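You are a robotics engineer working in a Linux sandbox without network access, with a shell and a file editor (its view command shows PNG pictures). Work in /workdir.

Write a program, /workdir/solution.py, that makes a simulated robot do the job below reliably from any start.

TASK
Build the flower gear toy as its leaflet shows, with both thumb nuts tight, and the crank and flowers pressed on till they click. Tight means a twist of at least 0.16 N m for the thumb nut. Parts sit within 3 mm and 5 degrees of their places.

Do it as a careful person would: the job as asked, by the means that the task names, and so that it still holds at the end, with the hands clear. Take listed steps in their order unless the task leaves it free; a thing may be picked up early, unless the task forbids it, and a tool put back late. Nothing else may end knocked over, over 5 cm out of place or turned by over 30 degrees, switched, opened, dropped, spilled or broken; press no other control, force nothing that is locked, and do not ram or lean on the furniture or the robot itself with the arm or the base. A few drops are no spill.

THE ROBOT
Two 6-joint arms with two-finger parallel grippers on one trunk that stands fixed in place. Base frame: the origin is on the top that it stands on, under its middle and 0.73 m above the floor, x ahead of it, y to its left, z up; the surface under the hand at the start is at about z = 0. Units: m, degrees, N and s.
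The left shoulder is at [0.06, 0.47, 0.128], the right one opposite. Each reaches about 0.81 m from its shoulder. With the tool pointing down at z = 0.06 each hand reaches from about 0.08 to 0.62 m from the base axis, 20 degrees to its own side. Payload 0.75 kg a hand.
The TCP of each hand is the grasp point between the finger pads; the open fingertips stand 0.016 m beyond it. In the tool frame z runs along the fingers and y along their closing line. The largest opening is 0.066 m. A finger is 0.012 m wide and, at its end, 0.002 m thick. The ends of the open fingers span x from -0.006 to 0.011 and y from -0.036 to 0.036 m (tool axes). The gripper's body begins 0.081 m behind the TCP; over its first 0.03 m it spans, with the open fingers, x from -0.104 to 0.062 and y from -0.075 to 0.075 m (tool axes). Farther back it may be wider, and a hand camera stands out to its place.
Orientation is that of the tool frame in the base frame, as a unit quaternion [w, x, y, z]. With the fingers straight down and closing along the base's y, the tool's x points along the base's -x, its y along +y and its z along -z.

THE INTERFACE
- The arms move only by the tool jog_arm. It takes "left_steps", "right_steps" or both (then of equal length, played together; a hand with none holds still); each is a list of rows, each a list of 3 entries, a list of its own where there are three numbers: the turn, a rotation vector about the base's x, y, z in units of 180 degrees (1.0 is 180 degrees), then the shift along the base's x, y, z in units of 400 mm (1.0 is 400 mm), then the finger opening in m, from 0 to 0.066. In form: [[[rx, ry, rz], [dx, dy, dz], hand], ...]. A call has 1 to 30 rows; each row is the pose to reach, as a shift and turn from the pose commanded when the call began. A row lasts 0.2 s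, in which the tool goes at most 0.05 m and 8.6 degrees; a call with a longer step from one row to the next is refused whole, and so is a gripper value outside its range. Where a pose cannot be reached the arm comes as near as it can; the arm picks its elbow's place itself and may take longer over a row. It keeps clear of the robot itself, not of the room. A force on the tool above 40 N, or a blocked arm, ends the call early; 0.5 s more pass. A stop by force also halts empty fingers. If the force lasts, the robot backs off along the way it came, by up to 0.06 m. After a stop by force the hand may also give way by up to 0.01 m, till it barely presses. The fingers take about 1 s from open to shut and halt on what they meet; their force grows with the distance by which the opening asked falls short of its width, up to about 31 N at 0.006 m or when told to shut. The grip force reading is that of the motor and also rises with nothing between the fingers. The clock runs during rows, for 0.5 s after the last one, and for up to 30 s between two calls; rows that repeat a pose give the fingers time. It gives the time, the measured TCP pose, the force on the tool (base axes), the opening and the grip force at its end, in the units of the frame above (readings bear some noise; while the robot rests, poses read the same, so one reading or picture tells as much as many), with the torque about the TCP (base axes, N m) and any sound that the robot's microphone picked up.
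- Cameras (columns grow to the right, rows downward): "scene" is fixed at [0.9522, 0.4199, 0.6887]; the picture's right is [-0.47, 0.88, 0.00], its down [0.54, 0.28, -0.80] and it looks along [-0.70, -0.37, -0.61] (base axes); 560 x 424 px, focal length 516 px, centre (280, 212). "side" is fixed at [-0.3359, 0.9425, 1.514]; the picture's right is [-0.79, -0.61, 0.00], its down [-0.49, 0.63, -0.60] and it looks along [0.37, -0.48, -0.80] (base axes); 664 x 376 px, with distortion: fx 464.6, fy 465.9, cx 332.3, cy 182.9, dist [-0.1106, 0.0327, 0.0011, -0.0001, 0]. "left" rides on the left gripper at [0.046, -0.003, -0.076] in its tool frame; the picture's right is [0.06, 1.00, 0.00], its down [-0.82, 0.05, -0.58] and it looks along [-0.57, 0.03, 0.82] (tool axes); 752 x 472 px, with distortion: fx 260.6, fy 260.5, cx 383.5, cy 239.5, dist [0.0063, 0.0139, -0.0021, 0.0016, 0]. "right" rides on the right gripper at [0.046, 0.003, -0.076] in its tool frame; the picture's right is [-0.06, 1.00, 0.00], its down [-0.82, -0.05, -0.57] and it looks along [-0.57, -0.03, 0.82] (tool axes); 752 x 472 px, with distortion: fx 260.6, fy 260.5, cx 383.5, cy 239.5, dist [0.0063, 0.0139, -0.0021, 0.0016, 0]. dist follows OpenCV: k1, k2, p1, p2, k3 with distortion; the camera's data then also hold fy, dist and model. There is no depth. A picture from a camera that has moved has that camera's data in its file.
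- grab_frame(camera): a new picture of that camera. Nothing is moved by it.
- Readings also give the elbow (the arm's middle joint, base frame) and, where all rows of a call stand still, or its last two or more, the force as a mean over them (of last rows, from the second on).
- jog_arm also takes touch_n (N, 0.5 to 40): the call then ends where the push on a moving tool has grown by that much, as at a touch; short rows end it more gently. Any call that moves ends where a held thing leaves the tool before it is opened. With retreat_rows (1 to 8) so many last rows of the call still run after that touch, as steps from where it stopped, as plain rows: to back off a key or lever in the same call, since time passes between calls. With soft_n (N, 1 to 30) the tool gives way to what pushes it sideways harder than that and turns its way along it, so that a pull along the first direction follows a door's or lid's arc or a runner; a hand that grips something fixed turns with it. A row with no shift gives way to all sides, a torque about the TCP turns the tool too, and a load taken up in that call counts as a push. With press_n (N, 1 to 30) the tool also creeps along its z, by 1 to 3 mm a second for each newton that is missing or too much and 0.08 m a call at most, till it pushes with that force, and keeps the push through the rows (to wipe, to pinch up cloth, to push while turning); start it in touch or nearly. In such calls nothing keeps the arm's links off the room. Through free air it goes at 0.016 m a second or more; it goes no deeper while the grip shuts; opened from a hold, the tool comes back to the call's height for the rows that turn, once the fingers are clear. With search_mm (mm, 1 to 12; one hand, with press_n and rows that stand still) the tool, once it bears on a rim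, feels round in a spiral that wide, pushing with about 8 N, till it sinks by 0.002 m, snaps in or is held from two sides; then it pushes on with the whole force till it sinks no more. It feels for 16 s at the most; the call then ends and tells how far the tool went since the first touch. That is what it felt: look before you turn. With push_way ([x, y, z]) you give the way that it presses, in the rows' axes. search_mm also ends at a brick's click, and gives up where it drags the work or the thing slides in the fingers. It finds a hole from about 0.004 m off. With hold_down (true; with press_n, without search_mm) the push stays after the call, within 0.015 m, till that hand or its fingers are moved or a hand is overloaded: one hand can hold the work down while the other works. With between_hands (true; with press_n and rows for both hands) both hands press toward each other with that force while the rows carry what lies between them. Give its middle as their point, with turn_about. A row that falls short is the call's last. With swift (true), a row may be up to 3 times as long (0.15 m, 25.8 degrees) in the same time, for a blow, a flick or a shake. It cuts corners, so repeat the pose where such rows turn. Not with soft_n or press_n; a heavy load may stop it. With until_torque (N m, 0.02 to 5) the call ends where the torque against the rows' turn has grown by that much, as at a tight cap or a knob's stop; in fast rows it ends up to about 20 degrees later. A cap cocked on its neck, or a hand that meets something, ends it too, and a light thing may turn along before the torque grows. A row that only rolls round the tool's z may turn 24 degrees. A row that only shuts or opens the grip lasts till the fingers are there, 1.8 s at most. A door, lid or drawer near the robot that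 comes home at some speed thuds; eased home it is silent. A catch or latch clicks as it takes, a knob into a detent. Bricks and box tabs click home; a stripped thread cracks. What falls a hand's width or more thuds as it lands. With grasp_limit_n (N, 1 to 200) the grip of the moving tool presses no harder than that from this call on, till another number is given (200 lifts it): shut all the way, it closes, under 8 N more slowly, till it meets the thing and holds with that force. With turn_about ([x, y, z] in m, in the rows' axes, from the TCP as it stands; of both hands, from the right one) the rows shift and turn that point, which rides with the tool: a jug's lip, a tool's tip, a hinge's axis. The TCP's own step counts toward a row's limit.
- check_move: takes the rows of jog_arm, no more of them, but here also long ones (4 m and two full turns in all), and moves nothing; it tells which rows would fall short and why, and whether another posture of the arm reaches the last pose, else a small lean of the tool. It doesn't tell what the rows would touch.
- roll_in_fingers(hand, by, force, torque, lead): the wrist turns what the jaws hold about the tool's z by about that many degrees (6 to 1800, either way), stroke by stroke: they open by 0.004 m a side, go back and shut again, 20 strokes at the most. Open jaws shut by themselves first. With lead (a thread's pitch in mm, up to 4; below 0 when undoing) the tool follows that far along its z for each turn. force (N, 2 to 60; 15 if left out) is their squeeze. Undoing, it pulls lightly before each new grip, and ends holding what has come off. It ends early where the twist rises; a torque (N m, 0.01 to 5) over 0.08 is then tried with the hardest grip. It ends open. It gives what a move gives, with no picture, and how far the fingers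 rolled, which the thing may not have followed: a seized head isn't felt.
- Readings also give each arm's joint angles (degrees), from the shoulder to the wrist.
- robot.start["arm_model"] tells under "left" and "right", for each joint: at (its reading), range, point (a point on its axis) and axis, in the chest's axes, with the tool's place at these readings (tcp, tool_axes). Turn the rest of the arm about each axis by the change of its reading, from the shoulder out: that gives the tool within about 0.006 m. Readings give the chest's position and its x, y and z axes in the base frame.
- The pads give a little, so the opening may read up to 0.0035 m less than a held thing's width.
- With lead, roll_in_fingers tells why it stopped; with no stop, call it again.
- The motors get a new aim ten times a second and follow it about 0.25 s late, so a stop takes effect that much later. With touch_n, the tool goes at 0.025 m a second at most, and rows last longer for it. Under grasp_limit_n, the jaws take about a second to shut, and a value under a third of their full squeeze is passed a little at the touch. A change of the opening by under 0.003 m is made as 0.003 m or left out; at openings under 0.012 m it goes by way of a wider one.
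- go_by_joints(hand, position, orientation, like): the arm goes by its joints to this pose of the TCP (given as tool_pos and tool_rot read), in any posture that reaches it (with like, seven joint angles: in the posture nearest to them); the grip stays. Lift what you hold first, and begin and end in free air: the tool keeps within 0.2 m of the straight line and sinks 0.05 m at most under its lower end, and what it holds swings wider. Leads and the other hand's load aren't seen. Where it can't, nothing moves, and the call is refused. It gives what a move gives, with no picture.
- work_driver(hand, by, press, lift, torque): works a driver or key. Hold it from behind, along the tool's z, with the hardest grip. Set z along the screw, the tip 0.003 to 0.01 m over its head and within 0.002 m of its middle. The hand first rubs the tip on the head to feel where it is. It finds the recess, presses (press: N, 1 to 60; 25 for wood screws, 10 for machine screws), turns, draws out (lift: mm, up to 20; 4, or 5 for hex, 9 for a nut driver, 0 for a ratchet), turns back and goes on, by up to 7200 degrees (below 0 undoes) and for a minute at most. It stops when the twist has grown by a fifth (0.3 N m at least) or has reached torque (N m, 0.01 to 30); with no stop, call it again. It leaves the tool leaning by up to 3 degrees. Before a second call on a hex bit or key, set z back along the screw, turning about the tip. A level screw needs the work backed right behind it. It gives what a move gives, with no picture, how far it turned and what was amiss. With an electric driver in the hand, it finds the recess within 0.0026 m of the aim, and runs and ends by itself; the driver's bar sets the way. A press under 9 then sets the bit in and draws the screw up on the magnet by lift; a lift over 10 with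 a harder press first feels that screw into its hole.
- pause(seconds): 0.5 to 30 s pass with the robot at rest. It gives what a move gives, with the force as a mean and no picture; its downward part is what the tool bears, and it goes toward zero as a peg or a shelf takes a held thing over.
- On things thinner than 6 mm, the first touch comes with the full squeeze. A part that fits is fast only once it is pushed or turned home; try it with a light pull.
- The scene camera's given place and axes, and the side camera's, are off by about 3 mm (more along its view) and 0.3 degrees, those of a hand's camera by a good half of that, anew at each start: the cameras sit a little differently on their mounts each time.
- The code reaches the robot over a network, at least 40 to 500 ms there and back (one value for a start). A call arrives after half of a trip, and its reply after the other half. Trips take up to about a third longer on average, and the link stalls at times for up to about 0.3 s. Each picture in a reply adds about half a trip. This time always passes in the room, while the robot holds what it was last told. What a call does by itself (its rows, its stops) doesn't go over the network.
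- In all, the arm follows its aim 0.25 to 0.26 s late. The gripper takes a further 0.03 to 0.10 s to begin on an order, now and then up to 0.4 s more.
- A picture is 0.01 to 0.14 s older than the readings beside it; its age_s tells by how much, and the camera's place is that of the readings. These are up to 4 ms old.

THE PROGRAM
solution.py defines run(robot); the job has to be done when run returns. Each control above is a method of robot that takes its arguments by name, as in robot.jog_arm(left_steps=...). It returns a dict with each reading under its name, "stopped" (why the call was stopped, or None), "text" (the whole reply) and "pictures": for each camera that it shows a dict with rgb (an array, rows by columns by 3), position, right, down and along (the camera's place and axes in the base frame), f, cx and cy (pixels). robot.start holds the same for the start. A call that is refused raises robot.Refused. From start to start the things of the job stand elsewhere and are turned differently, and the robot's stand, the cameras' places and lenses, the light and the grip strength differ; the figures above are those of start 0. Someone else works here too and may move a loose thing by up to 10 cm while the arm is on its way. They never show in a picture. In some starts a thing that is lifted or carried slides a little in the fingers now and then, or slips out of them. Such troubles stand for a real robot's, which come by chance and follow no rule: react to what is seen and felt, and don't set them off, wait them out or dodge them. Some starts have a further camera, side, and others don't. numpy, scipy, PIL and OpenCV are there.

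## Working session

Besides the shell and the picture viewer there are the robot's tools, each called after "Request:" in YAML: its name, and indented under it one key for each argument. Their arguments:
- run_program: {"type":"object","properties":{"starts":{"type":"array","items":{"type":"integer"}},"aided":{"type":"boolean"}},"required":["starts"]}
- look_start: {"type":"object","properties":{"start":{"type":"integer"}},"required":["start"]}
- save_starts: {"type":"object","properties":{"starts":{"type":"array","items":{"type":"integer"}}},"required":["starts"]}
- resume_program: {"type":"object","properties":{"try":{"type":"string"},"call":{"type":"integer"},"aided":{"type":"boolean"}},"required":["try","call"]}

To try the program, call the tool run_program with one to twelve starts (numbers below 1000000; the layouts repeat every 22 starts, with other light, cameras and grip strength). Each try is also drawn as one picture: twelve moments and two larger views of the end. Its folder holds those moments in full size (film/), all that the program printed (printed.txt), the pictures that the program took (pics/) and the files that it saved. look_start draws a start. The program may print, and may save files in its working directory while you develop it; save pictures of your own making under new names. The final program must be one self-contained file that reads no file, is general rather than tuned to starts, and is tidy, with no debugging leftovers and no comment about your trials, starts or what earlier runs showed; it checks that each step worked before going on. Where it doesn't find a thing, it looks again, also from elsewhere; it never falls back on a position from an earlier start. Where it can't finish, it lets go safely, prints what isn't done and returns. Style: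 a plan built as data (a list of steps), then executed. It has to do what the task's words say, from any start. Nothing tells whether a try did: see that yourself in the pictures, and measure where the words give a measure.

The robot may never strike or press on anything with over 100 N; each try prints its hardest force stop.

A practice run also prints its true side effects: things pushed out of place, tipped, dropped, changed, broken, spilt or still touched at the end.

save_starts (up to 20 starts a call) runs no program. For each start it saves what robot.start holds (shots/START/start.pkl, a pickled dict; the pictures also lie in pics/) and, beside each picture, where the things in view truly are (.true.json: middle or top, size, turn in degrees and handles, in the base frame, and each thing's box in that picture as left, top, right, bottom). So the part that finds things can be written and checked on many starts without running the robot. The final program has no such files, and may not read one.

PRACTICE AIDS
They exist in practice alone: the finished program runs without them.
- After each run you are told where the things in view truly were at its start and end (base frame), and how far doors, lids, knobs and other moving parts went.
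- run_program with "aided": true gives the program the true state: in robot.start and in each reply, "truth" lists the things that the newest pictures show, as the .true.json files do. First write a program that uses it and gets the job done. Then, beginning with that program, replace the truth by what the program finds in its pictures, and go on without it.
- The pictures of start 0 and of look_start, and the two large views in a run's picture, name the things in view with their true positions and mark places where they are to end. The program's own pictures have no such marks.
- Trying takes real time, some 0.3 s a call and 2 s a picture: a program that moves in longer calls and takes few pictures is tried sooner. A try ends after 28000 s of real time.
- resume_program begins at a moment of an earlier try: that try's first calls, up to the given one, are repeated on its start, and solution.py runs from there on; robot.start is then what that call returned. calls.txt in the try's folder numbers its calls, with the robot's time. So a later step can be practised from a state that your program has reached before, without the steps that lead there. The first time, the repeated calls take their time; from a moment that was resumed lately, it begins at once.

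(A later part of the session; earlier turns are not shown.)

Request:
run_program:
  starts: [152,154,155,160]
  aided: true

```text
start 152: the program ran to its end; ended at 648 s after 335 calls; force stops 0; side effects: none; picture: runs/047_start152/film.png
truly, at the start (base frame, m): gear toy base middle [0.284, -0.02, 0.027], turned -87.0 degrees; green hub gear middle [0.244, 0.406, 0.034], turned 177.0 degrees; red hub gear middle [0.345, 0.365, 0.034], turned -72.0 degrees; yellow hub gear middle [0.242, 0.314, 0.034], turned -31.0 degrees; blue hub gear middle [0.349, 0.215, 0.034], turned -38.0 degrees; pink hub gear middle [0.352, 0.29, 0.034], turned -21.0 degrees; bridge strip middle [0.394, -0.019, 0.018], turned -91.0 degrees; gift sign middle [0.235, -0.4, 0.026], turned -90.0 degrees; green crank middle [0.321, -0.496, 0.008], turned -92.0 degrees; red flower middle [0.268, -0.408, 0.028], turned 87.0 degrees; yellow flower middle [0.455, -0.179, 0.011], turned -129.0 degrees; blue flower middle [0.281, -0.335, 0.028], turned -18.0 degrees; pink flower middle [0.492, -0.453, 0.011], turned 116.0 degrees; thumb nut middle [0.178, -0.211, 0.007], turned 108.0 degrees; thumb nut middle [0.366, -0.378, 0.024], turned 46.0 degrees; bridge rest middle [0.394, -0.019, 0.007], turned -91.0 degrees
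truly, at the end (base frame, m): gear toy base middle [0.284, -0.022, 0.027], turned -87.0 degrees; steel axle middle [0.291, 0.073, 0.027], turned -132.0 degrees; green hub gear middle [0.244, 0.407, 0.034], turned 177.0 degrees; steel axle middle [0.293, 0.021, 0.027], turned -64.0 degrees; red hub gear middle [0.345, 0.365, 0.034], turned -72.0 degrees; steel axle middle [0.192, 0.286, 0.022], turned -89.0 degrees; yellow hub gear middle [0.241, 0.315, 0.034], turned -31.0 degrees; steel axle middle [0.193, 0.246, 0.022], turned -89.0 degrees; blue hub gear middle [0.349, 0.215, 0.034], turned -38.0 degrees; pink hub gear middle [0.352, 0.29, 0.034], turned -21.0 degrees; bridge strip middle [0.394, -0.019, 0.018], turned -91.0 degrees; gift sign middle [0.24, -0.024, 0.031], turned -87.0 degrees; green crank middle [0.321, -0.496, 0.008], turned -92.0 degrees; red flower middle [0.287, -0.411, 0.028], turned 90.0 degrees; yellow flower middle [0.455, -0.179, 0.011], turned -129.0 degrees; blue flower middle [0.28, -0.336, 0.028], turned -18.0 degrees
fit axle green: dropped on purpose
fit axle red: dropped on purpose
fit sign: dropped on purpose

start 154: the program ran to its end; ended at 727 s after 335 calls; force stops 0; side effects: none; picture: runs/047_start154/film.png
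truly, at the start (base frame, m): gear toy base middle [0.283, -0.021, 0.027], turned -92.0 degrees; steel axle middle [0.225, 0.37, 0.022], turned -90.0 degrees; green hub gear middle [0.282, 0.22, 0.034], turned 115.0 degrees; steel axle middle [0.225, 0.33, 0.022], turned -90.0 degrees; red hub gear middle [0.41, 0.419, 0.031], turned -84.0 degrees; yellow hub gear middle [0.32, 0.391, 0.034], turned -133.0 degrees; blue hub gear middle [0.38, 0.215, 0.034], turned -39.0 degrees; pink hub gear middle [0.376, 0.305, 0.034], turned -134.0 degrees; bridge strip middle [0.403, -0.043, 0.018], turned -89.0 degrees; gift sign middle [0.235, -0.4, 0.026], turned -90.0 degrees; green crank middle [0.282, -0.345, 0.025], turned -24.0 degrees; red flower middle [0.328, -0.25, 0.028], turned -172.0 degrees; yellow flower middle [0.412, -0.294, 0.028], turned -161.0 degrees; blue flower middle [0.391, -0.36, 0.028], turned 25.0 degrees; pink flower middle [0.335, -0.459, 0.028], turned -97.0 degrees; thumb nut middle [0.177, -0.017, 0.007], turned 170.0 degrees
truly, at the end (base frame, m): gear toy base middle [0.283, -0.021, 0.027], turned -92.0 degrees; steel axle middle [0.299, 0.073, 0.027], turned -68.0 degrees; green hub gear middle [0.282, 0.22, 0.034], turned 115.0 degrees; steel axle middle [0.297, 0.021, 0.027], turned -62.0 degrees; red hub gear middle [0.41, 0.42, 0.031], turned -84.0 degrees; steel axle middle [0.225, 0.291, 0.022], turned -90.0 degrees; yellow hub gear middle [0.32, 0.391, 0.034], turned -134.0 degrees; blue hub gear middle [0.38, 0.215, 0.034], turned -39.0 degrees; pink hub gear middle [0.376, 0.305, 0.034], turned -135.0 degrees; bridge strip middle [0.403, -0.043, 0.018], turned -89.0 degrees; gift sign middle [0.143, -0.193, 0.002], turned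 -61.0 degrees; green crank middle [0.28, -0.345, 0.025], turned -24.0 degrees; red flower middle [0.327, -0.25, 0.028], turned -172.0 degrees; yellow flower middle [0.411, -0.295, 0.028], turned -161.0 degrees; blue flower middle [0.389, -0.361, 0.028], turned 25.0 degrees; pink flower middle [0.333, -0.459, 0.028], turned -97.0 degrees
fit axle green: dropped on purpose
fit axle red: dropped on purpose
fit sign: dropped on purpose
fit sign: the sign does not go down into its slot
fit sign: the sign does not go down into its slot
fit sign: the sign does not go down into its slot
fit sign: the sign does not go down into its slot
fit sign: the sign does not go down into its slot
fit sign: the sign does not go down into its slot
GAVE UP at 3 fit_sign []

start 155: the program ran to its end; ended at 1070 s after 499 calls; force stops 0; side effects: none; picture: runs/047_start155/film.png
truly, at the start (base frame, m): gear toy base middle [0.284, -0.035, 0.027], turned -93.0 degrees; steel axle middle [0.225, 0.37, 0.022], turned -90.0 degrees; green hub gear middle [0.289, 0.174, 0.034], turned 175.0 degrees; red hub gear middle [0.409, 0.373, 0.034], turned 107.0 degrees; yellow hub gear middle [0.279, 0.329, 0.034], turned 117.0 degrees; blue hub gear middle [0.388, 0.266, 0.034], turned 168.0 degrees; pink hub gear middle [0.309, 0.46, 0.011], turned 160.0 degrees; bridge strip middle [0.394, -0.011, 0.018], turned -91.0 degrees; gift sign middle [0.242, -0.427, 0.026], turned -89.0 degrees; green crank middle [0.375, -0.47, 0.025], turned -70.0 degrees; red flower middle [0.284, -0.436, 0.028], turned -64.0 degrees; yellow flower middle [0.418, -0.366, 0.028], turned 12.0 degrees; blue flower middle [0.349, -0.408, 0.028], turned -1.0 degrees; pink flower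 middle [0.342, -0.315, 0.028], turned 170.0 degrees; thumb nut middle [0.179, -0.023, 0.007], turned -97.0 degrees; thumb nut middle [0.288, -0.266, 0.024], turned -12.0 degrees
truly, at the end (base frame, m): gear toy base middle [0.284, -0.036, 0.027], turned -93.0 degrees; steel axle middle [0.302, 0.058, 0.027], turned -144.0 degrees; green hub gear middle [0.289, 0.174, 0.034], turned 175.0 degrees; steel axle middle [0.299, 0.006, 0.027], turned -149.0 degrees; red hub gear middle [0.409, 0.373, 0.034], turned 107.0 degrees; yellow hub gear middle [0.327, 0.258, 0.034], turned 104.0 degrees; blue hub gear middle [0.388, 0.266, 0.034], turned 168.0 degrees; pink hub gear middle [0.309, 0.46, 0.011], turned 160.0 degrees; bridge strip middle [0.394, -0.011, 0.018], turned -91.0 degrees; gift sign middle [0.24, -0.033, 0.031], turned -93.0 degrees; green crank middle [0.375, -0.47, 0.025], turned -70.0 degrees; red flower middle [0.284, -0.436, 0.028], turned -64.0 degrees; yellow flower middle [0.417, -0.366, 0.028], turned 12.0 degrees; blue flower middle [0.349, -0.408, 0.028], turned -1.0 degrees; pink flower middle [0.342, -0.315, 0.028], turned 170.0 degrees; thumb nut middle [0.179, -0.023, 0.007], turned -97.0 degrees
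fit axle green: dropped on purpose
fit axle red: dropped on purpose
fit sign: dropped on purpose
fit sign: the sign is not to be seen in its place
fit sign: the sign could not be turned the right way up

start 160: the program ran to its end; ended at 615 s after 287 calls; force stops 0; side effects: none; picture: runs/047_start160/film.png
truly, at the start (base frame, m): gear toy base middle [0.279, -0.013, 0.027], turned -88.0 degrees; green hub gear middle [0.287, 0.248, 0.034], turned -87.0 degrees; red hub gear middle [0.418, 0.403, 0.029], turned -100.0 degrees; yellow hub gear middle [0.224, 0.408, 0.034], turned 98.0 degrees; blue hub gear middle [0.373, 0.222, 0.034], turned -36.0 degrees; pink hub gear middle [0.374, 0.297, 0.034], turned -19.0 degrees; bridge strip middle [0.394, -0.013, 0.018], turned -95.0 degrees; gift sign middle [0.233, -0.397, 0.026], turned -92.0 degrees; green crank middle [0.328, -0.505, 0.008], turned 177.0 degrees; red flower middle [0.335, -0.371, 0.028], turned 179.0 degrees; yellow flower middle [0.333, -0.297, 0.028], turned -116.0 degrees; blue flower middle [0.273, -0.341, 0.028], turned -29.0 degrees; pink flower middle [0.314, -0.22, 0.028], turned -7.0 degrees; thumb nut middle [0.185, -0.117, 0.007], turned -167.0 degrees; thumb nut middle [0.361, -0.471, 0.012], turned 58.0 degrees; bridge rest middle [0.394, -0.013, 0.007], turned -95.0 degrees
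truly, at the end (base frame, m): gear toy base middle [0.279, -0.015, 0.027], turned -88.0 degrees; green hub gear middle [0.286, 0.248, 0.034], turned -87.0 degrees; steel axle middle [0.289, 0.027, 0.027], turned -156.0 degrees; red hub gear middle [0.418, 0.403, 0.029], turned -101.0 degrees; yellow hub gear middle [0.224, 0.408, 0.034], turned 98.0 degrees; blue hub gear middle [0.373, 0.223, 0.034], turned -36.0 degrees; pink hub gear middle [0.374, 0.298, 0.034], turned -19.0 degrees; bridge strip middle [0.394, -0.013, 0.018], turned -95.0 degrees; gift sign middle [0.234, -0.017, 0.031], turned -88.0 degrees; green crank middle [0.328, -0.505, 0.008], turned 177.0 degrees; red flower middle [0.334, -0.371, 0.028], turned 179.0 degrees; yellow flower middle [0.332, -0.297, 0.028], turned -116.0 degrees; blue flower middle [0.272, -0.341, 0.028], turned -29.0 degrees; pink flower middle [0.314, -0.221, 0.028], turned -7.0 degrees; thumb nut middle [0.185, -0.117, 0.007], turned -167.0 degrees; thumb nut middle [0.361, -0.471, 0.012], turned 58.0 degrees
fit axle green: dropped on purpose
fit axle red: dropped on purpose
fit sign: dropped on purpose
```

```bash
cd /workdir; grep -E "TROUBLE|DROP| leg|before|grasp|peck|upright|down|inspected|lies" runs/047_start154/log.txt | sed -n '/DROP sign/,$p' | cut -c1-130 | head -18; echo;  grep -E "TROUBLE|DROP| leg|before|grasp|peck|upright|down|inspected|lies" runs/047_start155/log.txt | sed -n '/DROP sign/,$p' | cut -c1-130 | head -12; echo; grep -h -A12 "fit_sign" runs/040_start1[12]*/log.txt | grep -E "before" | head -12
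```

```text
DROP sign [ 246.18 -398.31   24.85]
TROUBLE fit_sign () call 195 dropped on purpose 
  plan 14.5 1 legs, checks 23
 leg right hold 60.0 from [ 245.18 -400.36   19.44] tilt0 yaw0 to [ 168.22 -179.55    2.16] tilt0 yaw29 (66.0, 66.0)
  before 0.76 [ 0.78  0.14 -1.53 -0.33  1.85 -0.19]
  grasp [ 0.29 -0.92  1.86  0.38  0.8  -0.07] width 58.8 60.0
  lies 0.76 [ 1.39  0.9  -2.08 -1.88  2.63  0.04]
  plan 31.4 1 legs, checks 28
 leg right hold 60.0 from [ 168.01 -180.1     2.1 ] tilt41 yaw-149 to [246.02 -17.71  10.  ] tilt45 yaw178 (66.0, 66.0)
  before 0.72 [-0.84 -1.72 -3.53 -1.45  1.06 -0.51]
  grasp [-1.09 -0.    0.65 -0.59  0.   -0.06] width 58.8 60.0
  peck [-0.  0.] [-0.36 -2.14  4.21 -0.69  0.7  -0.46] [-5.6, -8.3, 9.7]
  peck [ 0.3  -0.01] [ 0.32 -1.57  3.48 -0.4   0.66 -0.44] [-3.7, -5.0, 8.1]
  upright [ 1.75 -2.94 11.46  1.02 -0.11  0.71] [-7.4, -10.1, 9.8]
  down [ 1.59 -2.66 11.07  1.08  0.56  0.31] [3.4, 0.9, 19.3]
TROUBLE fit_sign () call 253 the sign does not go down into its slot 
  peck [-0.  0.] [-0.1  -2.09  3.29 -0.7   0.55 -0.54] [-3.1, -4.0, 9.1]
  upright [ 1.26 -3.3  11.13  1.01 -0.37  0.62] [-2.6, -6.5, 10.3]

DROP sign [ 235.42 -425.99   24.5 ]
TROUBLE fit_sign () call 243 dropped on purpose 
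  plan 13.0 1 legs, checks 24
 leg right hold 60.0 from [ 241.3  -427.57   12.8 ] tilt9 yaw1 to [240.98 -33.06  10.  ] tilt0 yaw-3 (66.0, 66.0)
  before 0.65 [-2.48 -0.07 -0.97  2.99  4.32 -0.06]
  grasp [ 0.78 -1.32  2.29  0.29  0.56  0.27] width 58.8 60.0
  peck [-0.  0.] [-0.17 -0.29  3.01 -0.    0.01  0.11] [0.2, -0.1, 9.4]
  upright [ 1.55 -4.69  9.95  0.1  -0.38 -0.28] [-1.6, -6.3, 13.1]
  down [ 1.72 -3.35  8.78  0.86 -0.29 -0.02] [-0.8, -0.2, 22.4]
  inspected 0.21 [-0.04 -1.1   5.04 -0.2   0.71  0.38]
TROUBLE fit_sign () call 292 the sign is not to be seen in its place 
  plan 14.6 1 legs, checks 77

  before 0.70 [ 0.84 -0.27  0.26 -0.92 -1.43 -0.1 ]
  before 0.75 [ 0.73 -0.58  0.14 -0.87 -1.17 -0.14]
  before 0.55 [ 1.92  0.47 -0.31 -0.38 -2.32 -0.68]
  before 0.71 [ 1.51 -0.51 -0.14 -0.85 -1.97 -0.17]
  before 0.79 [ 0.03  0.92 -1.02 -0.25 -0.18 -0.06]
  before 0.80 [-0.12 -0.01 -0.24 -0.46 -0.19 -0.43]
  before 0.75 [ 0.88 -0.41 -0.22 -0.83 -1.21 -0.47]
  before 0.78 [ 0.71 -0.47 -0.15 -0.96 -1.21 -0.48]
  before 0.71 [ 0.34 -0.1  -0.27 -1.08 -0.65 -0.58]
  before 0.62 [ 0.31 -1.07  0.62 -1.07 -0.75 -0.23]
```

```bash
cd /workdir; ls; ls src dev; wc -l src/* tmp/final_044.py solution.py
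```

```text
dev
pics
runs
shots
solution.py
src
start0
tmp
dev:
__pycache__
bias.py
build.py
colstat.py
crops.py
ed.py
exp1.py
exp2.py
exp3.py
exp4.py
exp5.py
exp6.py
exp7.py
exp8.py
exp9.py
exp_common.py
exp_data.py
find1.py
find2.py
fit2.py
fitdims.py
fitdims_min.py
fric.py
geo0.py
hyp.py
leaf.py
lib0.py
mont.py
off.py
ov.py
ovs.py
pecks.py
pegs.py
play.py
rec.py
showparts.py
sim0.py
slides.py
stats.py
stiff.py
t1.py
t_62.py
t_aim.py
t_axle.py
t_axle2.py
t_axle3.py
t_axle4.py
t_axle5.py
t_axle6.py
t_axle7.py
t_bias.py
t_bloom.py
t_bloom2.py
t_body.py
t_body2.py
t_crank.py
t_cross.py
t_dims.py
t_dims2.py
t_dims3.py
t_drift.py
t_fit.py
t_foot.py
t_gain.py
t_gain2.py
t_held.py
t_leaf.py
t_lost.py
t_lost2.py
t_lost3.py
t_mask.py
t_nut.py
t_nuts.py
t_ov.py
t_plan.py
t_plan2.py
t_pres.py
t_reach.py
t_res.py
t_res2.py
t_roll.py
t_scatter.py
t_seq.py
t_sign.py
t_sign2.py
t_sign3.py
tail.py
torq.py

src:
__pycache__
a_geom.py
b_kin.py
c_things.py
d_sight.py
e_survey.py
f_arm.py
g_parts.py
h_bench.py
head.txt
i_plan.py
j_crew.py
k_job.py
      0 src/__pycache__
    178 src/a_geom.py
    115 src/b_kin.py
    106 src/c_things.py
    120 src/d_sight.py
    228 src/e_survey.py
    132 src/f_arm.py
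    277 src/g_parts.py
    305 src/h_bench.py
      5 src/head.txt
    180 src/i_plan.py
    196 src/j_crew.py
    500 src/k_job.py
   2241 tmp/final_044.py
   2397 solution.py
   6980 totalwc: src/__pycache__: Is a directory
```

```bash
cd /workdir; cat src/k_job.py
```

```text
from j_crew import *


# ---------------------------------------------------------------- both hands: handling the parts

# A part's pose in the base when it is home, how high above that it meets its counterpart, and the number of turns
# about its axis that do as well.
Seat = namedtuple("Seat", "frame entry choices")
SEATED = np.r_[1.0, 1.0, 2.0, 2 * DEG, 2 * DEG, 3 * DEG]
HELD = np.r_[1.5, 0.3, 1.0, 1 * DEG, 3 * DEG, 3 * DEG]
IN_SLOT = np.r_[2.0, 0.3, 0.4, 2 * DEG, 0.7 * DEG, 0.5 * DEG]
MISFITS = [pose((-0.19 * tilt, 0, height), turn(Y * tilt * DEG)) for height, tilt in ((0, 0), (5, 0), (10, 0), (7, 13.5), (7, -13.5))]
SLIPS = [pose((x, 0, z), turn(Y * tilt * DEG)) for x in (0, -3.5, 3.5, -7, 7) for z in (0, -3, 3, 6) for tilt in (0, -12, 12)]
ROLLS = np.array([0, -6, 6, -12, 12, -20, 20]) * DEG
SLACK, FAINT = 3.5, 0.22
WOUND_BACK, WOUND_UP, CLEAR_OF_NUT, TIGHT = -105 * DEG, 158 * DEG, 43.0, 0.3


class Guess:
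    """Which aim leads into an opening, beside its measured place along some ways, in view of the misses so far.

    A part that misses is pushed aside on the rim, so where it ends tells only a little of where it came down."""

    def __init__(self, ways, catch):
        self.ways, self.catch, self.strays = ways, catch, []
        self.places = np.stack(np.meshgrid(*[np.arange(-3.6, 3.7, 0.3)] * len(ways)), -1).reshape(-1, len(ways))
        self.odds = np.ones(len(self.places))

    def chances(self, aim):
        return 1 / (1 + (((self.places - aim) ** 2).sum(-1) / self.catch ** 2) ** 2)

    def best(self):
        centre = -0.3 * np.mean(self.strays or [0], 0)
        odds = self.odds / (1 + ((self.places - centre) ** 2).sum(1) / 1.5) ** 3
        return self.places[np.argmax(self.chances(self.places[:, None]) @ odds)] @ self.ways

    def missed(self, aim, landing):
        self.strays.append(self.ways @ (landing - aim))
        self.odds *= 1 - 0.8 * self.chances(self.ways @ aim)


class Carriers(Scouts):
    def pick(self, hand, part, leg):
        """Takes a part, and lifts it clear."""
        part.put(part.local @ inverse(part.frame) @ leg.start, part.anchor)
        part.failed.append(leg.start @ leg.grip.tool)
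        hand.travel(backed(part.frame @ leg.grip.tool), leg.opening[0])
        view = hand.look()
        frame, agrees = hand.study(view, part, LYING, 8)
        log("  before", "%.2f" % agrees, show(twist_between(part.frame, frame)))  #dbg
        if agrees < PLAUSIBLE and (not part.slim or view.fits.get(part.anchor) is False):
            if not part.slim:
                part.lose()
            raise Trouble(f"the {part.name} is not where it was")
        if not part.slim:
            part.leave(frame)
        target = part.frame @ leg.grip.tool
        hand.slide(backed(target, 16), target)
        if leg.grip.hold.cost:
            hand.move(hand.nodding(hand.joints, (1.0, 2.0)))
        missed = twist_between(np.eye(4), inverse(target) @ hand.tool)
        hand.squeeze(0)
        log("  grasp", show(missed), "width", hand.width, leg.grip.hold.width)  #dbg
        if not leg.grip.hold.width - 3.6 < hand.width < leg.grip.hold.width + 2 or hand.width < 1.5:
            if part.slim:
                part.lose()
            raise Trouble(f"the fingers did not close on the {part.name}")
        grasp = leg.grip.tool @ nudged(np.eye(4), missed * [1, 0, 1, 0, 1, 1])
        hand.held, hand.in_hand, hand.leg = part, inverse(grasp), leg
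        if part.kind is STRIP:
            self.survey.known.discard("strip")
        hand.slide(shifted(hand.tool, 22 * Z), step=4.0)

    def study_held(self, hand, spreads=HELD):
        """Takes a picture, and measures in it how the held part sits in the fingers, unless it is too slim for that."""
        view, pads = hand.look(), hand.tool @ pose(PAD - 4 * Z)
        if not hand.held.slim:
            frame, agrees = hand.study(view, hand.held, spreads, 6, pads)
            rolls = [pose(axes=turn(hand.in_hand[:3, 2] * roll)) for roll in ROLLS]
            for slips in (rolls, SLIPS, [slip @ roll for slip in SLIPS for roll in rolls[1:3]]):
                if agrees < SURE:
                    slipped, better = hand.study(view, hand.held, HELD, 6, pads, slips)
                    log("  slid? %.2f %.2f" % (agrees, better))  #dbg
                    if better > max(agrees, PLAUSIBLE):
                        frame, agrees = slipped, better
            log("  held", "%.2f" % agrees, show(twist_between(hand.in_hand, inverse(hand.tool) @ frame)))  #dbg
            if agrees > FAINT:
                hand.in_hand = inverse(hand.tool) @ frame
                hand.carry()
        return view

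    def study_axle(self, hand, seat, play):
        """Looks for the held axle's tip against the bare base. Up to play it is taken to be shifted, beyond that to have swung."""
        hand.travel(self.over_seat(hand, seat, seat.entry + 20) @ pose(12 * Y))
        off = tip_shift(hand.look(), hand.held.frame, hand.tool[:3, 0])
        shift, pads = np.clip(off, -play, play), pose(PAD - 4 * Z)
        swing = pose(axes=turn(Y * (off - shift) / (hand.in_hand - pads)[2, 3]))
        hand.in_hand = pose(shift * X) @ pads @ swing @ inverse(pads) @ hand.in_hand

    def release(self, hand, opening):
        hand.relax()
        hand.squeeze(opening)
        hand.held = None
        hand.back_off()

    def lay(self, hand, end, opening):
        """Lays the held part down, and sees how it has come to rest."""
        part = hand.held
        floor = placed(end, part.kind.shape.points)[:, 2].min()  #dbg
        hand.travel(shifted(end, 20 * Z) @ inverse(hand.in_hand))
        self.study_held(hand)
        hand.dip(shifted(end, 0.5 * Z) @ inverse(hand.in_hand), 3.0)
        log("  laid at", placed(part.frame, part.kind.shape.points)[:, 2].min() - floor, hand.reply[hand.hand + "_force"])  #dbg
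        self.release(hand, opening + 4)
        spot, view = part.middle, hand.look()
        frame, agrees = hand.study(view, part, LYING, 6)
        log("  lies", "%.2f" % agrees, show(twist_between(part.frame, frame)))  #dbg
        part.leave(self.bench.unsunk(part.kind.shape, frame) if part.slim else frame)
        if agrees < SURE and part.tint:
            part.lose()
            self.find_at([part], [view], spot)

    def put_away(self, hand):
        """Lays what a hand holds on a free place, or else where it was taken from."""
        part, leg = hand.held, hand.leg
        way = Planner(self.bench, part).way_down(hand.hand, leg.grip)
        self.lay(hand, *(way or (self.bench.unsunk(part.kind.shape, leg.start), leg.opening[0])))

    def bring(self, part, seat, fitters=SIDE, leaning=4.0):
        """Carries a part, changing the grip as needed, till a hand holds it ready for its seat. Gives that hand."""
        for hand in self.hands.values():
            if hand.held is part:
                return hand
        for legs in range(6):
            if part.local is None:
                self.find(part)
            base = self.survey.frame("base")
            leg = Planner(self.bench, part, base @ seat.frame @ spins(seat.choices), fitters, leaning, 4.0 + 3 * legs).first_leg()
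            if leg is None:
                raise Trouble(f"the {part.name} cannot be grasped")
            log(" leg", leg.hand, "hold", leg.grip.hold.width, "from", leg.start[:3, 3], describe(leg.start @ leg.grip.tool), "to", leg.end[:3, 3], describe(leg.end @ leg.grip.tool), leg.opening)  #dbg
            hand = self.use(leg.hand)
            hand.seat = seat._replace(frame=inverse(base) @ leg.end)
            self.pick(hand, part, leg)
            if leg.last:
                return hand
            self.lay(hand, leg.end, leg.opening[1])
        raise Trouble(f"the {part.name} could not be turned the right way up")

    def over_seat(self, hand, seat, height, beside=0):
        return shifted(self.survey.frame("base") @ seat.frame, height * Z + beside) @ inverse(hand.in_hand)

    def off_seat(self, frame, seat):
        return twist_between(self.survey.frame("base") @ seat.frame, frame)

    def engage(self, hand, seat, depth=5.0, stray=3.8, ways=np.eye(3)[:2], catch=1.0):
        """Lowers the held part till it has entered this deep. After a miss it lifts it, looks, and tries beside."""
        part, guess = hand.held, Guess(ways, catch)
        hand.clicked = False
        for misses in range(16):
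            if part.kind is AXLE:
                self.study_axle(hand, seat, 0.3 if misses else 2.0)
            elif not misses:
                hand.travel(self.over_seat(hand, seat, seat.entry + 22))
                self.study_held(hand)
            aim = guess.best()
            hand.slide(self.over_seat(hand, seat, seat.entry + 12, aim), step=3.0)
            if self.study_held(hand, HELD / 2).fits.get("base") is False:
                raise Trouble("the base is not where it was")
            hand.dip(self.over_seat(hand, seat, seat.entry - 3, aim), 5.0)
            log("  peck", aim[:2], show(self.off_seat(part.frame, seat)), hand.reply[hand.hand + "_force"])  #dbg
            if 2.5 < seat.entry - self.off_seat(part.frame, seat)[2] < depth:
                hand.send([hand.bearing(part.frame[:3, 3], 13.0)] * 3)
                self.study_held(hand)
                log("  bear", show(self.off_seat(part.frame, seat)), hand.reply[hand.hand + "_force"])  #dbg
            landing = self.off_seat(part.frame, seat)[:3]
            self.survey.doubt("base", 0.4, 0.15 * DEG)
            if hand.clicked or seat.entry - landing[2] > depth and length(landing[:2]) < stray:
                return
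            guess.missed(aim, landing)
        raise Trouble(f"the {part.name} does not go into its place")

    def lower(self, hand, twist):
        """Takes the engaged part down to its seat. Where it catches, it is twisted to and fro by this angle."""
        part, seat = hand.held, hand.seat
        for swing in (0, 0, twist, 1.5 * twist):
            off = self.off_seat(part.frame, seat)
            beside, height = off[:3] * [0.7, 0.7, 0], max(off[2] - 5, 0)
            if swing:
                hand.slide(*[self.over_seat(hand, seat._replace(frame=seat.frame @ flat_pose(0, 0, side * swing)), height, beside)
                             for side in (1, -1)], step=2.0)
            hand.dip(self.over_seat(hand, seat, -1.0, beside), 4.0)
            log("  down", show(self.off_seat(part.frame, seat)), hand.reply[hand.hand + "_force"])  #dbg
            self.survey.doubt("base", 0.5, 0.2 * DEG)
            if length(self.off_seat(part.frame, seat)[:2]) > 5:
                raise Trouble(f"the {part.name} went beside its place")
            if self.off_seat(part.frame, seat)[2] < SLACK:
                return

    def is_home(self, frame, seat):
        off = self.off_seat(frame, seat)
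        return length(off[:2]) < 4.0 and abs(off[2]) < 2.8 and length(off[3:5]) < 4.5 * DEG

    def check_seat(self, part, seat, *details):
        """Makes sure by close pictures that a part is in its place."""
        frame, agrees = self.inspect(part, MISFITS[:3] if part.kind is AXLE else MISFITS, *details)
        log("  inspected", "%.2f" % agrees, show(self.off_seat(frame, seat)))  #dbg
        if agrees < FAINT:
            part.lose()
            raise Trouble(f"the {part.name} is not to be seen in its place")
        if not self.is_home(frame, seat):
            part.leave(frame)
            raise Trouble(f"the {part.name} is not right in its place")

    def leave_seated(self, hand):
        """Lets go of the seated part, and looks whether it is in its place."""
        part, seat = hand.held, hand.seat
        self.release(hand, hand.leg.opening[1])
        part.put(seat.frame, "base")
        frame, agrees = hand.study(hand.look(), part, SEATED, 5)
        log("  seated", "%.2f" % agrees, show(self.off_seat(frame, seat)))  #dbg
        if part.kind is SIGN:
            self.check_seat(part, seat, IN_SLOT, yaw_of(self.survey.frame("base")) + np.arange(60, 121, 15) * DEG)
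        elif part.kind is AXLE and part.lost_at is not None:
            part.lose()
            self.find(part)
            if not self.is_home(part.frame, seat):
                raise Trouble(f"the {part.name} is not right in its place")
            part.put(seat.frame, "base")
        elif agrees < PLAUSIBLE or not self.is_home(frame, seat):
            self.check_seat(part, seat, SEATED * [0.3, 0.3, 1, 0.3, 0.3, 1] if part.kind is AXLE else LOOSE)
        elif part.tint:
            part.put(inverse(self.survey.frame("base")) @ frame, "base")

    def mount(self, part, seat, twist):
        hand = self.bring(part, seat, leaning=12.0 if part.lost_at is not None and part.slim else 4.0)
        self.engage(hand, hand.seat)
        self.lower(hand, twist)
        self.leave_seated(hand)

    def come_clear(self, keep):
        """Backs the hands off. What they hold is laid down, unless it is to be kept and cannot be taken anew."""
        for hand in self.hands.values():
            hand.relax()
            if hand.held and hand.width < 0.3 * hand.leg.grip.hold.width:
                hand.held.lose()
                hand.held = None
            if not hand.held and hand.grip == 0:
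                hand.squeeze(hand.width + 8)
            if hand.tool[2, 3] < CRUISE - 40:
                hand.back_off()
            if hand.held and (hand.held.tint or not keep):
                self.put_away(hand)


# ---------------------------------------------------------------- the steps of the job

class Crew(Carriers):
    def fit_axle(self, colour):
        self.mount(self.parts[f"{colour} axle"], Seat(pose((HOLES[colour], AXLE_LINE, 10)), 14, 24), 5 * DEG)

    def fit_gear(self, colour):
        """Its teeth are turned to fall between those of the neighbours that are there."""
        order = list(HOLES)
        neighbours = [other for other in order if abs(order.index(other) - order.index(colour)) == 1
                      and self.parts[f"{other} gear"].anchor == "base"]
        phase = np.angle(sum(-np.exp(-1j * TEETH[other] * yaw_of(self.parts[f"{other} gear"].local)) for other in neighbours))
        seat = Seat(flat_pose(HOLES[colour], AXLE_LINE, phase / TEETH[colour], BASE_TOP), 20, TEETH[colour])
        self.mount(self.parts[f"{colour} gear"], seat, 7 * DEG)

    def fit_strip(self):
        self.mount(self.parts["strip"], Seat(pose((0, AXLE_LINE, POST_TOP)), STUD_TOP - POST_TOP, 1), 0.7 * DEG)

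    def start_nut(self, part, side, seat):
        """Sets a nut on its stud with the wrist wound back, and gives it the first turn."""
        hand = self.bring(part, seat, [side], 400.0)
        rolled = -SIDE[side] * hand.joints_for(self.over_seat(hand, hand.seat, 0))[5]
        seat = hand.seat._replace(frame=hand.seat.frame @ flat_pose(0, 0, rolled - WOUND_BACK))
        for _ in range(3):
            self.engage(hand, seat, 1.3, 2.5)
            before = self.off_seat(part.frame, seat)[2]
            if hand.roll(WOUND_UP, 12.0, until_torque=0.15):
                hand.reset_aim()
            height = self.off_seat(part.frame, seat)[2]
            log("  first turn", before, height, hand.rolled / DEG)  #dbg
            if hand.rolled > WOUND_UP - 10 * DEG and height < min(THREAD_LENGTH + 0.3, before - 0.3):
                break
            hand.roll(WOUND_BACK - 10 * DEG, 12.0)
        else:
            raise Trouble(f"the {part.name} does not take the thread")
        hand.held = None
        part.put(shifted(seat.frame, (THREAD_LENGTH - 0.75 * THREAD_PITCH) * Z), "base")
        hand.relax()
        self.wind_back(hand, part)

    def wind_back(self, hand, part):
        """Lets go of a nut, winds the wrist back, and measures how high the nut stands on its stud."""
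        hand.squeeze(CLEAR_OF_NUT)
        hand.roll(WOUND_BACK)
        self.survey.doubt("base", 2.5, 0.7 * DEG)
        view = hand.look()
        part.put(inverse(self.survey.frame("base")) @ best_spin(NUT, part.frame, [view], []), "base")
        frame, agrees = hand.study(view, part, np.r_[0.4, 0.4, 1.0, 1 * DEG, 1 * DEG, 10 * DEG], 6)
        log("  nut", "%.2f" % agrees, part.local[2, 3] - NUT_SEAT, frame[2, 3] - NUT_SEAT)  #dbg
        if agrees < PLAUSIBLE:
            hand.back_off()
            frame, agrees = self.inspect(part, MISFITS[:2])
            log("  inspected", "%.2f" % agrees, show(twist_between(part.frame, frame)))  #dbg
            if agrees < PLAUSIBLE or length((frame - part.frame)[:2, 3]) > 3:
                part.lose()
                raise Trouble(f"the {part.name} did not stay on its stud")
        part.local[2, 3] = frame[2, 3]

    def grip_nut(self, hand, part):
        """Shuts the fingers on a nut that is on its stud, with the wrist wound back."""
        hold = NUT.holds[0]
        above = (hold.centre[2] + PAD[2] - hold.reach) * Z
        if length(part.frame[:3, 3] + above - hand.tool[:3, 3]) > 12 or abs(hand.rolled - WOUND_BACK) > 20 * DEG:
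            rolled = -SIDE[hand.hand] * hand.joints_for(pose(part.frame[:3, 3] + above, hanging(0)))[5]
            hand.travel(backed(pose(part.frame[:3, 3] + above, hanging(rolled - WOUND_BACK))), CLEAR_OF_NUT)
            hand.look()
        hand.slide(pose(part.frame[:3, 3] + above, turn_onto(hand.tool[:3, 2], -Z) @ hand.tool[:3, :3]), step=2.0)
        hand.relax(0)

    def wrench(self, hand):
        """Winds the wrist up, little by little, against a nut that has stopped. Tells whether it bore the twist."""
        twists = [0.0]
        while len(twists) < 16 and np.mean(twists[-2:]) < TIGHT and hand.rolled < WOUND_UP + 5 * DEG:
            hand.roll(-SIDE[hand.hand] * hand.aim[5] + 1.0 * DEG)
            twists.append(hand.twist)
        log("   twists", np.array(twists), hand.rolled / DEG)  #dbg
        return np.mean(twists[-2:]) >= TIGHT

    def tighten_nut(self, part, side):
        """Runs a nut down stroke by stroke, the last of the way slowly, and tries its twist."""
        for stroke in range(16):
            hand = self.use(side)
            self.grip_nut(hand, part)
            quick = min(WOUND_BACK + (part.local[2, 3] - NUT_SEAT - 0.9) / THREAD_PITCH * 2 * np.pi, WOUND_UP)
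            stopped = quick > WOUND_BACK + 30 * DEG and hand.roll(quick, until_torque=0.15)
            if not stopped and quick < WOUND_UP:
                stopped = hand.roll(WOUND_UP - 10 * DEG, 4.0, until_torque=0.1)
            part.local[2, 3] -= THREAD_PITCH * (hand.rolled - WOUND_BACK) / (2 * np.pi)
            log("  stroke", hand.rolled / DEG, stopped, "%.2f" % hand.twist, hand.width)  #dbg
            tight = (stopped or hand.twist > 0.17) and self.wrench(hand)
            if stopped:
                hand.squeeze(CLEAR_OF_NUT)
                hand.reset_aim()
            self.wind_back(hand, part)
            height = part.local[2, 3] - NUT_SEAT
            if tight and height > 2.0:
                raise Trouble(f"the {part.name} binds above its seat")
            if tight:
                return hand.back_off()
            if stroke > 2 and height > THREAD_LENGTH - 0.7:
                part.leave(part.frame)
                raise Trouble(f"the {part.name} has not taken the thread")
        raise Trouble(f"the {part.name} does not get tight")

    def fit_nut(self, side):
        part, seat = self.parts[f"{side} nut"], Seat(pose((POSTS[side], AXLE_LINE, NUT_SEAT)), STUD_TOP - NUT_SEAT, 12)
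        if part.local is None:
            self.find(part)
        off = self.off_seat(part.frame, seat)
        if length(off[:2]) < 4 and off[2] < THREAD_LENGTH - 0.7 and part.frame[2, 2] > 0.98:
            part.put(shifted(seat.frame, off[2] * Z), "base")
        if part.anchor != "base":
            self.start_nut(part, side, seat)
        self.tighten_nut(part, side)

    def press(self, hand, point, most):
        """Bears down on a point harder and harder till there is a click, and eases off. Tells whether there was one."""
        for aim in [hand.bearing(point, force) for force in range(14, most + 1, 4)]:
            if hand.clicked:
                break
            if hand.send([aim] * 4):
                hand.reset_aim()
                break
            log("  press", hand.clicked, hand.tool[:3, 3], hand.reply[hand.hand + "_force"], hand.width)  #dbg
        hand.relax()
        return hand.clicked

    def fingertip_pose(self, point):
        """The handiest way to set one corner of the shut fingertips on a point: the side, and the tool's pose."""
        tools = np.array([pose(point - axes @ (corner, 0, PAD[2]), axes) for yaw in range(0, 360, 15)
                          for pitch, corner in ((-6, FINGER[0, 1]), (6, FINGER[0, 2])) for axes in [hanging(yaw * DEG, pitch * DEG)]])
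        fingers, solids = hand_points(0), self.bench.near(point, 200)
        room = np.array([clearance(placed(tool, fingers[fingers[:, 2] < 8]), solids, 5.0) for tool in tools])
        costs = np.array([ease(side, self.survey.offsets(side), tools, 2.0) + 0.3 * (5 - room) ** 2 for side in SIDE])
        side, best = np.unravel_index(np.argmin(costs), costs.shape)
        log("  tip", list(SIDE)[side], describe(tools[best]), room[best], costs.min())  #dbg
        return list(SIDE)[side], tools[best]

    def click_cap(self, part):
        """Presses a flower or the crank home with the shut fingertips. Tells whether it clicked."""
        top = 100 * Z * (1 - part.kind.shape.first_hit(100 * Z, np.zeros((1, 3)))[0])
        side, tool = self.fingertip_pose(placed(part.frame, top))
        hand, tool = self.use(side), inverse(part.frame) @ tool
        hand.clicked = False
        hand.travel(shifted(part.frame @ tool, 25 * Z), 0)
        hand.look()
        hand.slide(shifted(part.frame @ tool, 10 * Z), step=3.0)
        hand.dip(part.frame @ tool, 3.0)
        log("  tips", show(twist_between(part.frame @ tool, hand.tool)))  #dbg
        part.fast = self.press(hand, placed(part.frame, top), 42)
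        log("  tips", show(twist_between(part.frame @ tool, hand.tool)))  #dbg
        hand.slide(shifted(hand.tool, 30 * Z), step=6.0)
        self.survey.doubt("base", 0.5, 0.2 * DEG)

    def fit_cap(self, name, colour):
        """Sets a flower or the crank on a gear's spigot. If it is held about its middle, it is pressed on at once."""
        part, seat = self.parts[name], Seat(pose((HOLES[colour], AXLE_LINE, HUB_TOP)), SPIGOT_TOP - HUB_TOP, 24)
        if part.fast:
            return
        if part.anchor != "base":
            hand = self.bring(part, seat)
            self.engage(hand, hand.seat, 4.0)
            part.fast = hand.clicked or hand.leg.grip.hold.centre[0] == 0 and self.press(hand, part.frame[:3, 3], 30)
            log("  pressed", show(self.off_seat(part.frame, hand.seat)))  #dbg
            self.leave_seated(hand)
        if not part.fast:
            self.click_cap(part)
        if not part.fast:
            self.check_seat(part, seat._replace(frame=flat_pose(*seat.frame[:2, 3], yaw_of(part.local), HUB_TOP)))
            raise Trouble(f"the {name} did not click")

    def fit_sign(self):
        """The sign goes in by the corner under the fingers, is drawn against the slot's end, and is then set upright."""
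        hand = self.bring(self.parts["sign"], Seat(pose((*SLOT.mean(0), BASE_TOP - SLOT_DEPTH)), SLOT_DEPTH, 1))
        corner, across = SIGN.shape.high * X, self.survey.frame("base")[:3, 1]

        def tilted(inside, depth, tilt):
            lean = pose(corner + (-inside, 0, SLOT_DEPTH - depth), turn(Y * tilt * DEG))
            return Seat(hand.seat.frame @ lean @ pose(-corner), depth, 1)

        self.engage(hand, tilted(7, 7, 9), 3.5, 5.0, across[None], 0.7)
        beside = self.off_seat(hand.held.frame, hand.seat)[:3] @ across * across
        hand.slide(*[self.over_seat(hand, tilted(*stage), 0, beside) for stage in ((-4, 6, 9), (-5, 6, 4), (-5, 6, 0), (-4, 11, 0))], step=1.0)
        log("  upright", show(self.off_seat(hand.held.frame, hand.seat)), hand.reply[hand.hand + "_force"])  #dbg
        hand.dip(self.over_seat(hand, hand.seat, -1.0, self.off_seat(hand.held.frame, hand.seat)[:3] * [1, 1, 0]), 4.0)
        log("  down", show(self.off_seat(hand.held.frame, hand.seat)), hand.reply[hand.hand + "_force"])  #dbg
        self.survey.doubt("base", 3.0, 0.5 * DEG)
        if self.off_seat(hand.held.frame, hand.seat)[2] > SLOT_DEPTH - 5:
            raise Trouble("the sign does not go down into its slot")
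        self.leave_seated(hand)

    def recover(self):
        """Brings the hands clear after a trouble, and looks anew where things are."""
        self.come_clear(keep=True)
        if self.bench.seen_parts():
            views = self.look_round(self.busy)
            self.bench.forget_moved(views)
            self.find_parts(views)

    def do(self, action, *details):
        """Carries out one step of the plan, with new tries after troubles. Tells whether it is done."""
        for attempt in range(7):
            try:
                if attempt:
                    self.recover()
                getattr(self, action)(*details)
                return True
            except self.faults as trouble:
                print(f"{wording(action, *details)}: {trouble}")
                log("TROUBLE", action, details, "call", self.robot.calls, trouble, "" if isinstance(trouble, Trouble) else traceback.format_exc())  #dbg
        return False

    def withdraw(self):
        """Leaves both hands empty and clear of everything."""
        for _ in range(3):
            try:
                self.come_clear(keep=False)
                for hand in self.hands.values():
                    self.park(hand)
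                return
            except self.faults as trouble:
                print(f"withdraw: {trouble}")
                log("TROUBLE withdraw", trouble, traceback.format_exc())  #dbg
        for hand in self.hands.values():
            hand.squeeze(hand.width + 10)


def wording(action, *details):
    return " ".join([action.replace("_", " "), *details[:1]])


PLAN = ([("survey_table",)]
        + [("fit_axle", colour) for colour in HOLES]
        + [("fit_gear", colour) for colour in ("red", "blue", "green", "yellow", "pink")]
        + [("fit_strip",), ("fit_nut", "right"), ("fit_nut", "left")]
        + [("fit_cap", f"{colour} flower", colour) for colour in ("blue", "red", "yellow", "pink")]
        + [("fit_cap", "crank", "green"), ("fit_sign",)])


def run(robot):
    crew, steps = Crew(robot), list(PLAN)
    while steps and crew.do(*steps[0]):
        steps.pop(0)
    crew.withdraw()
    print("Not done: " + "; ".join(wording(*step) for step in steps) if steps else "The toy is built.")
```

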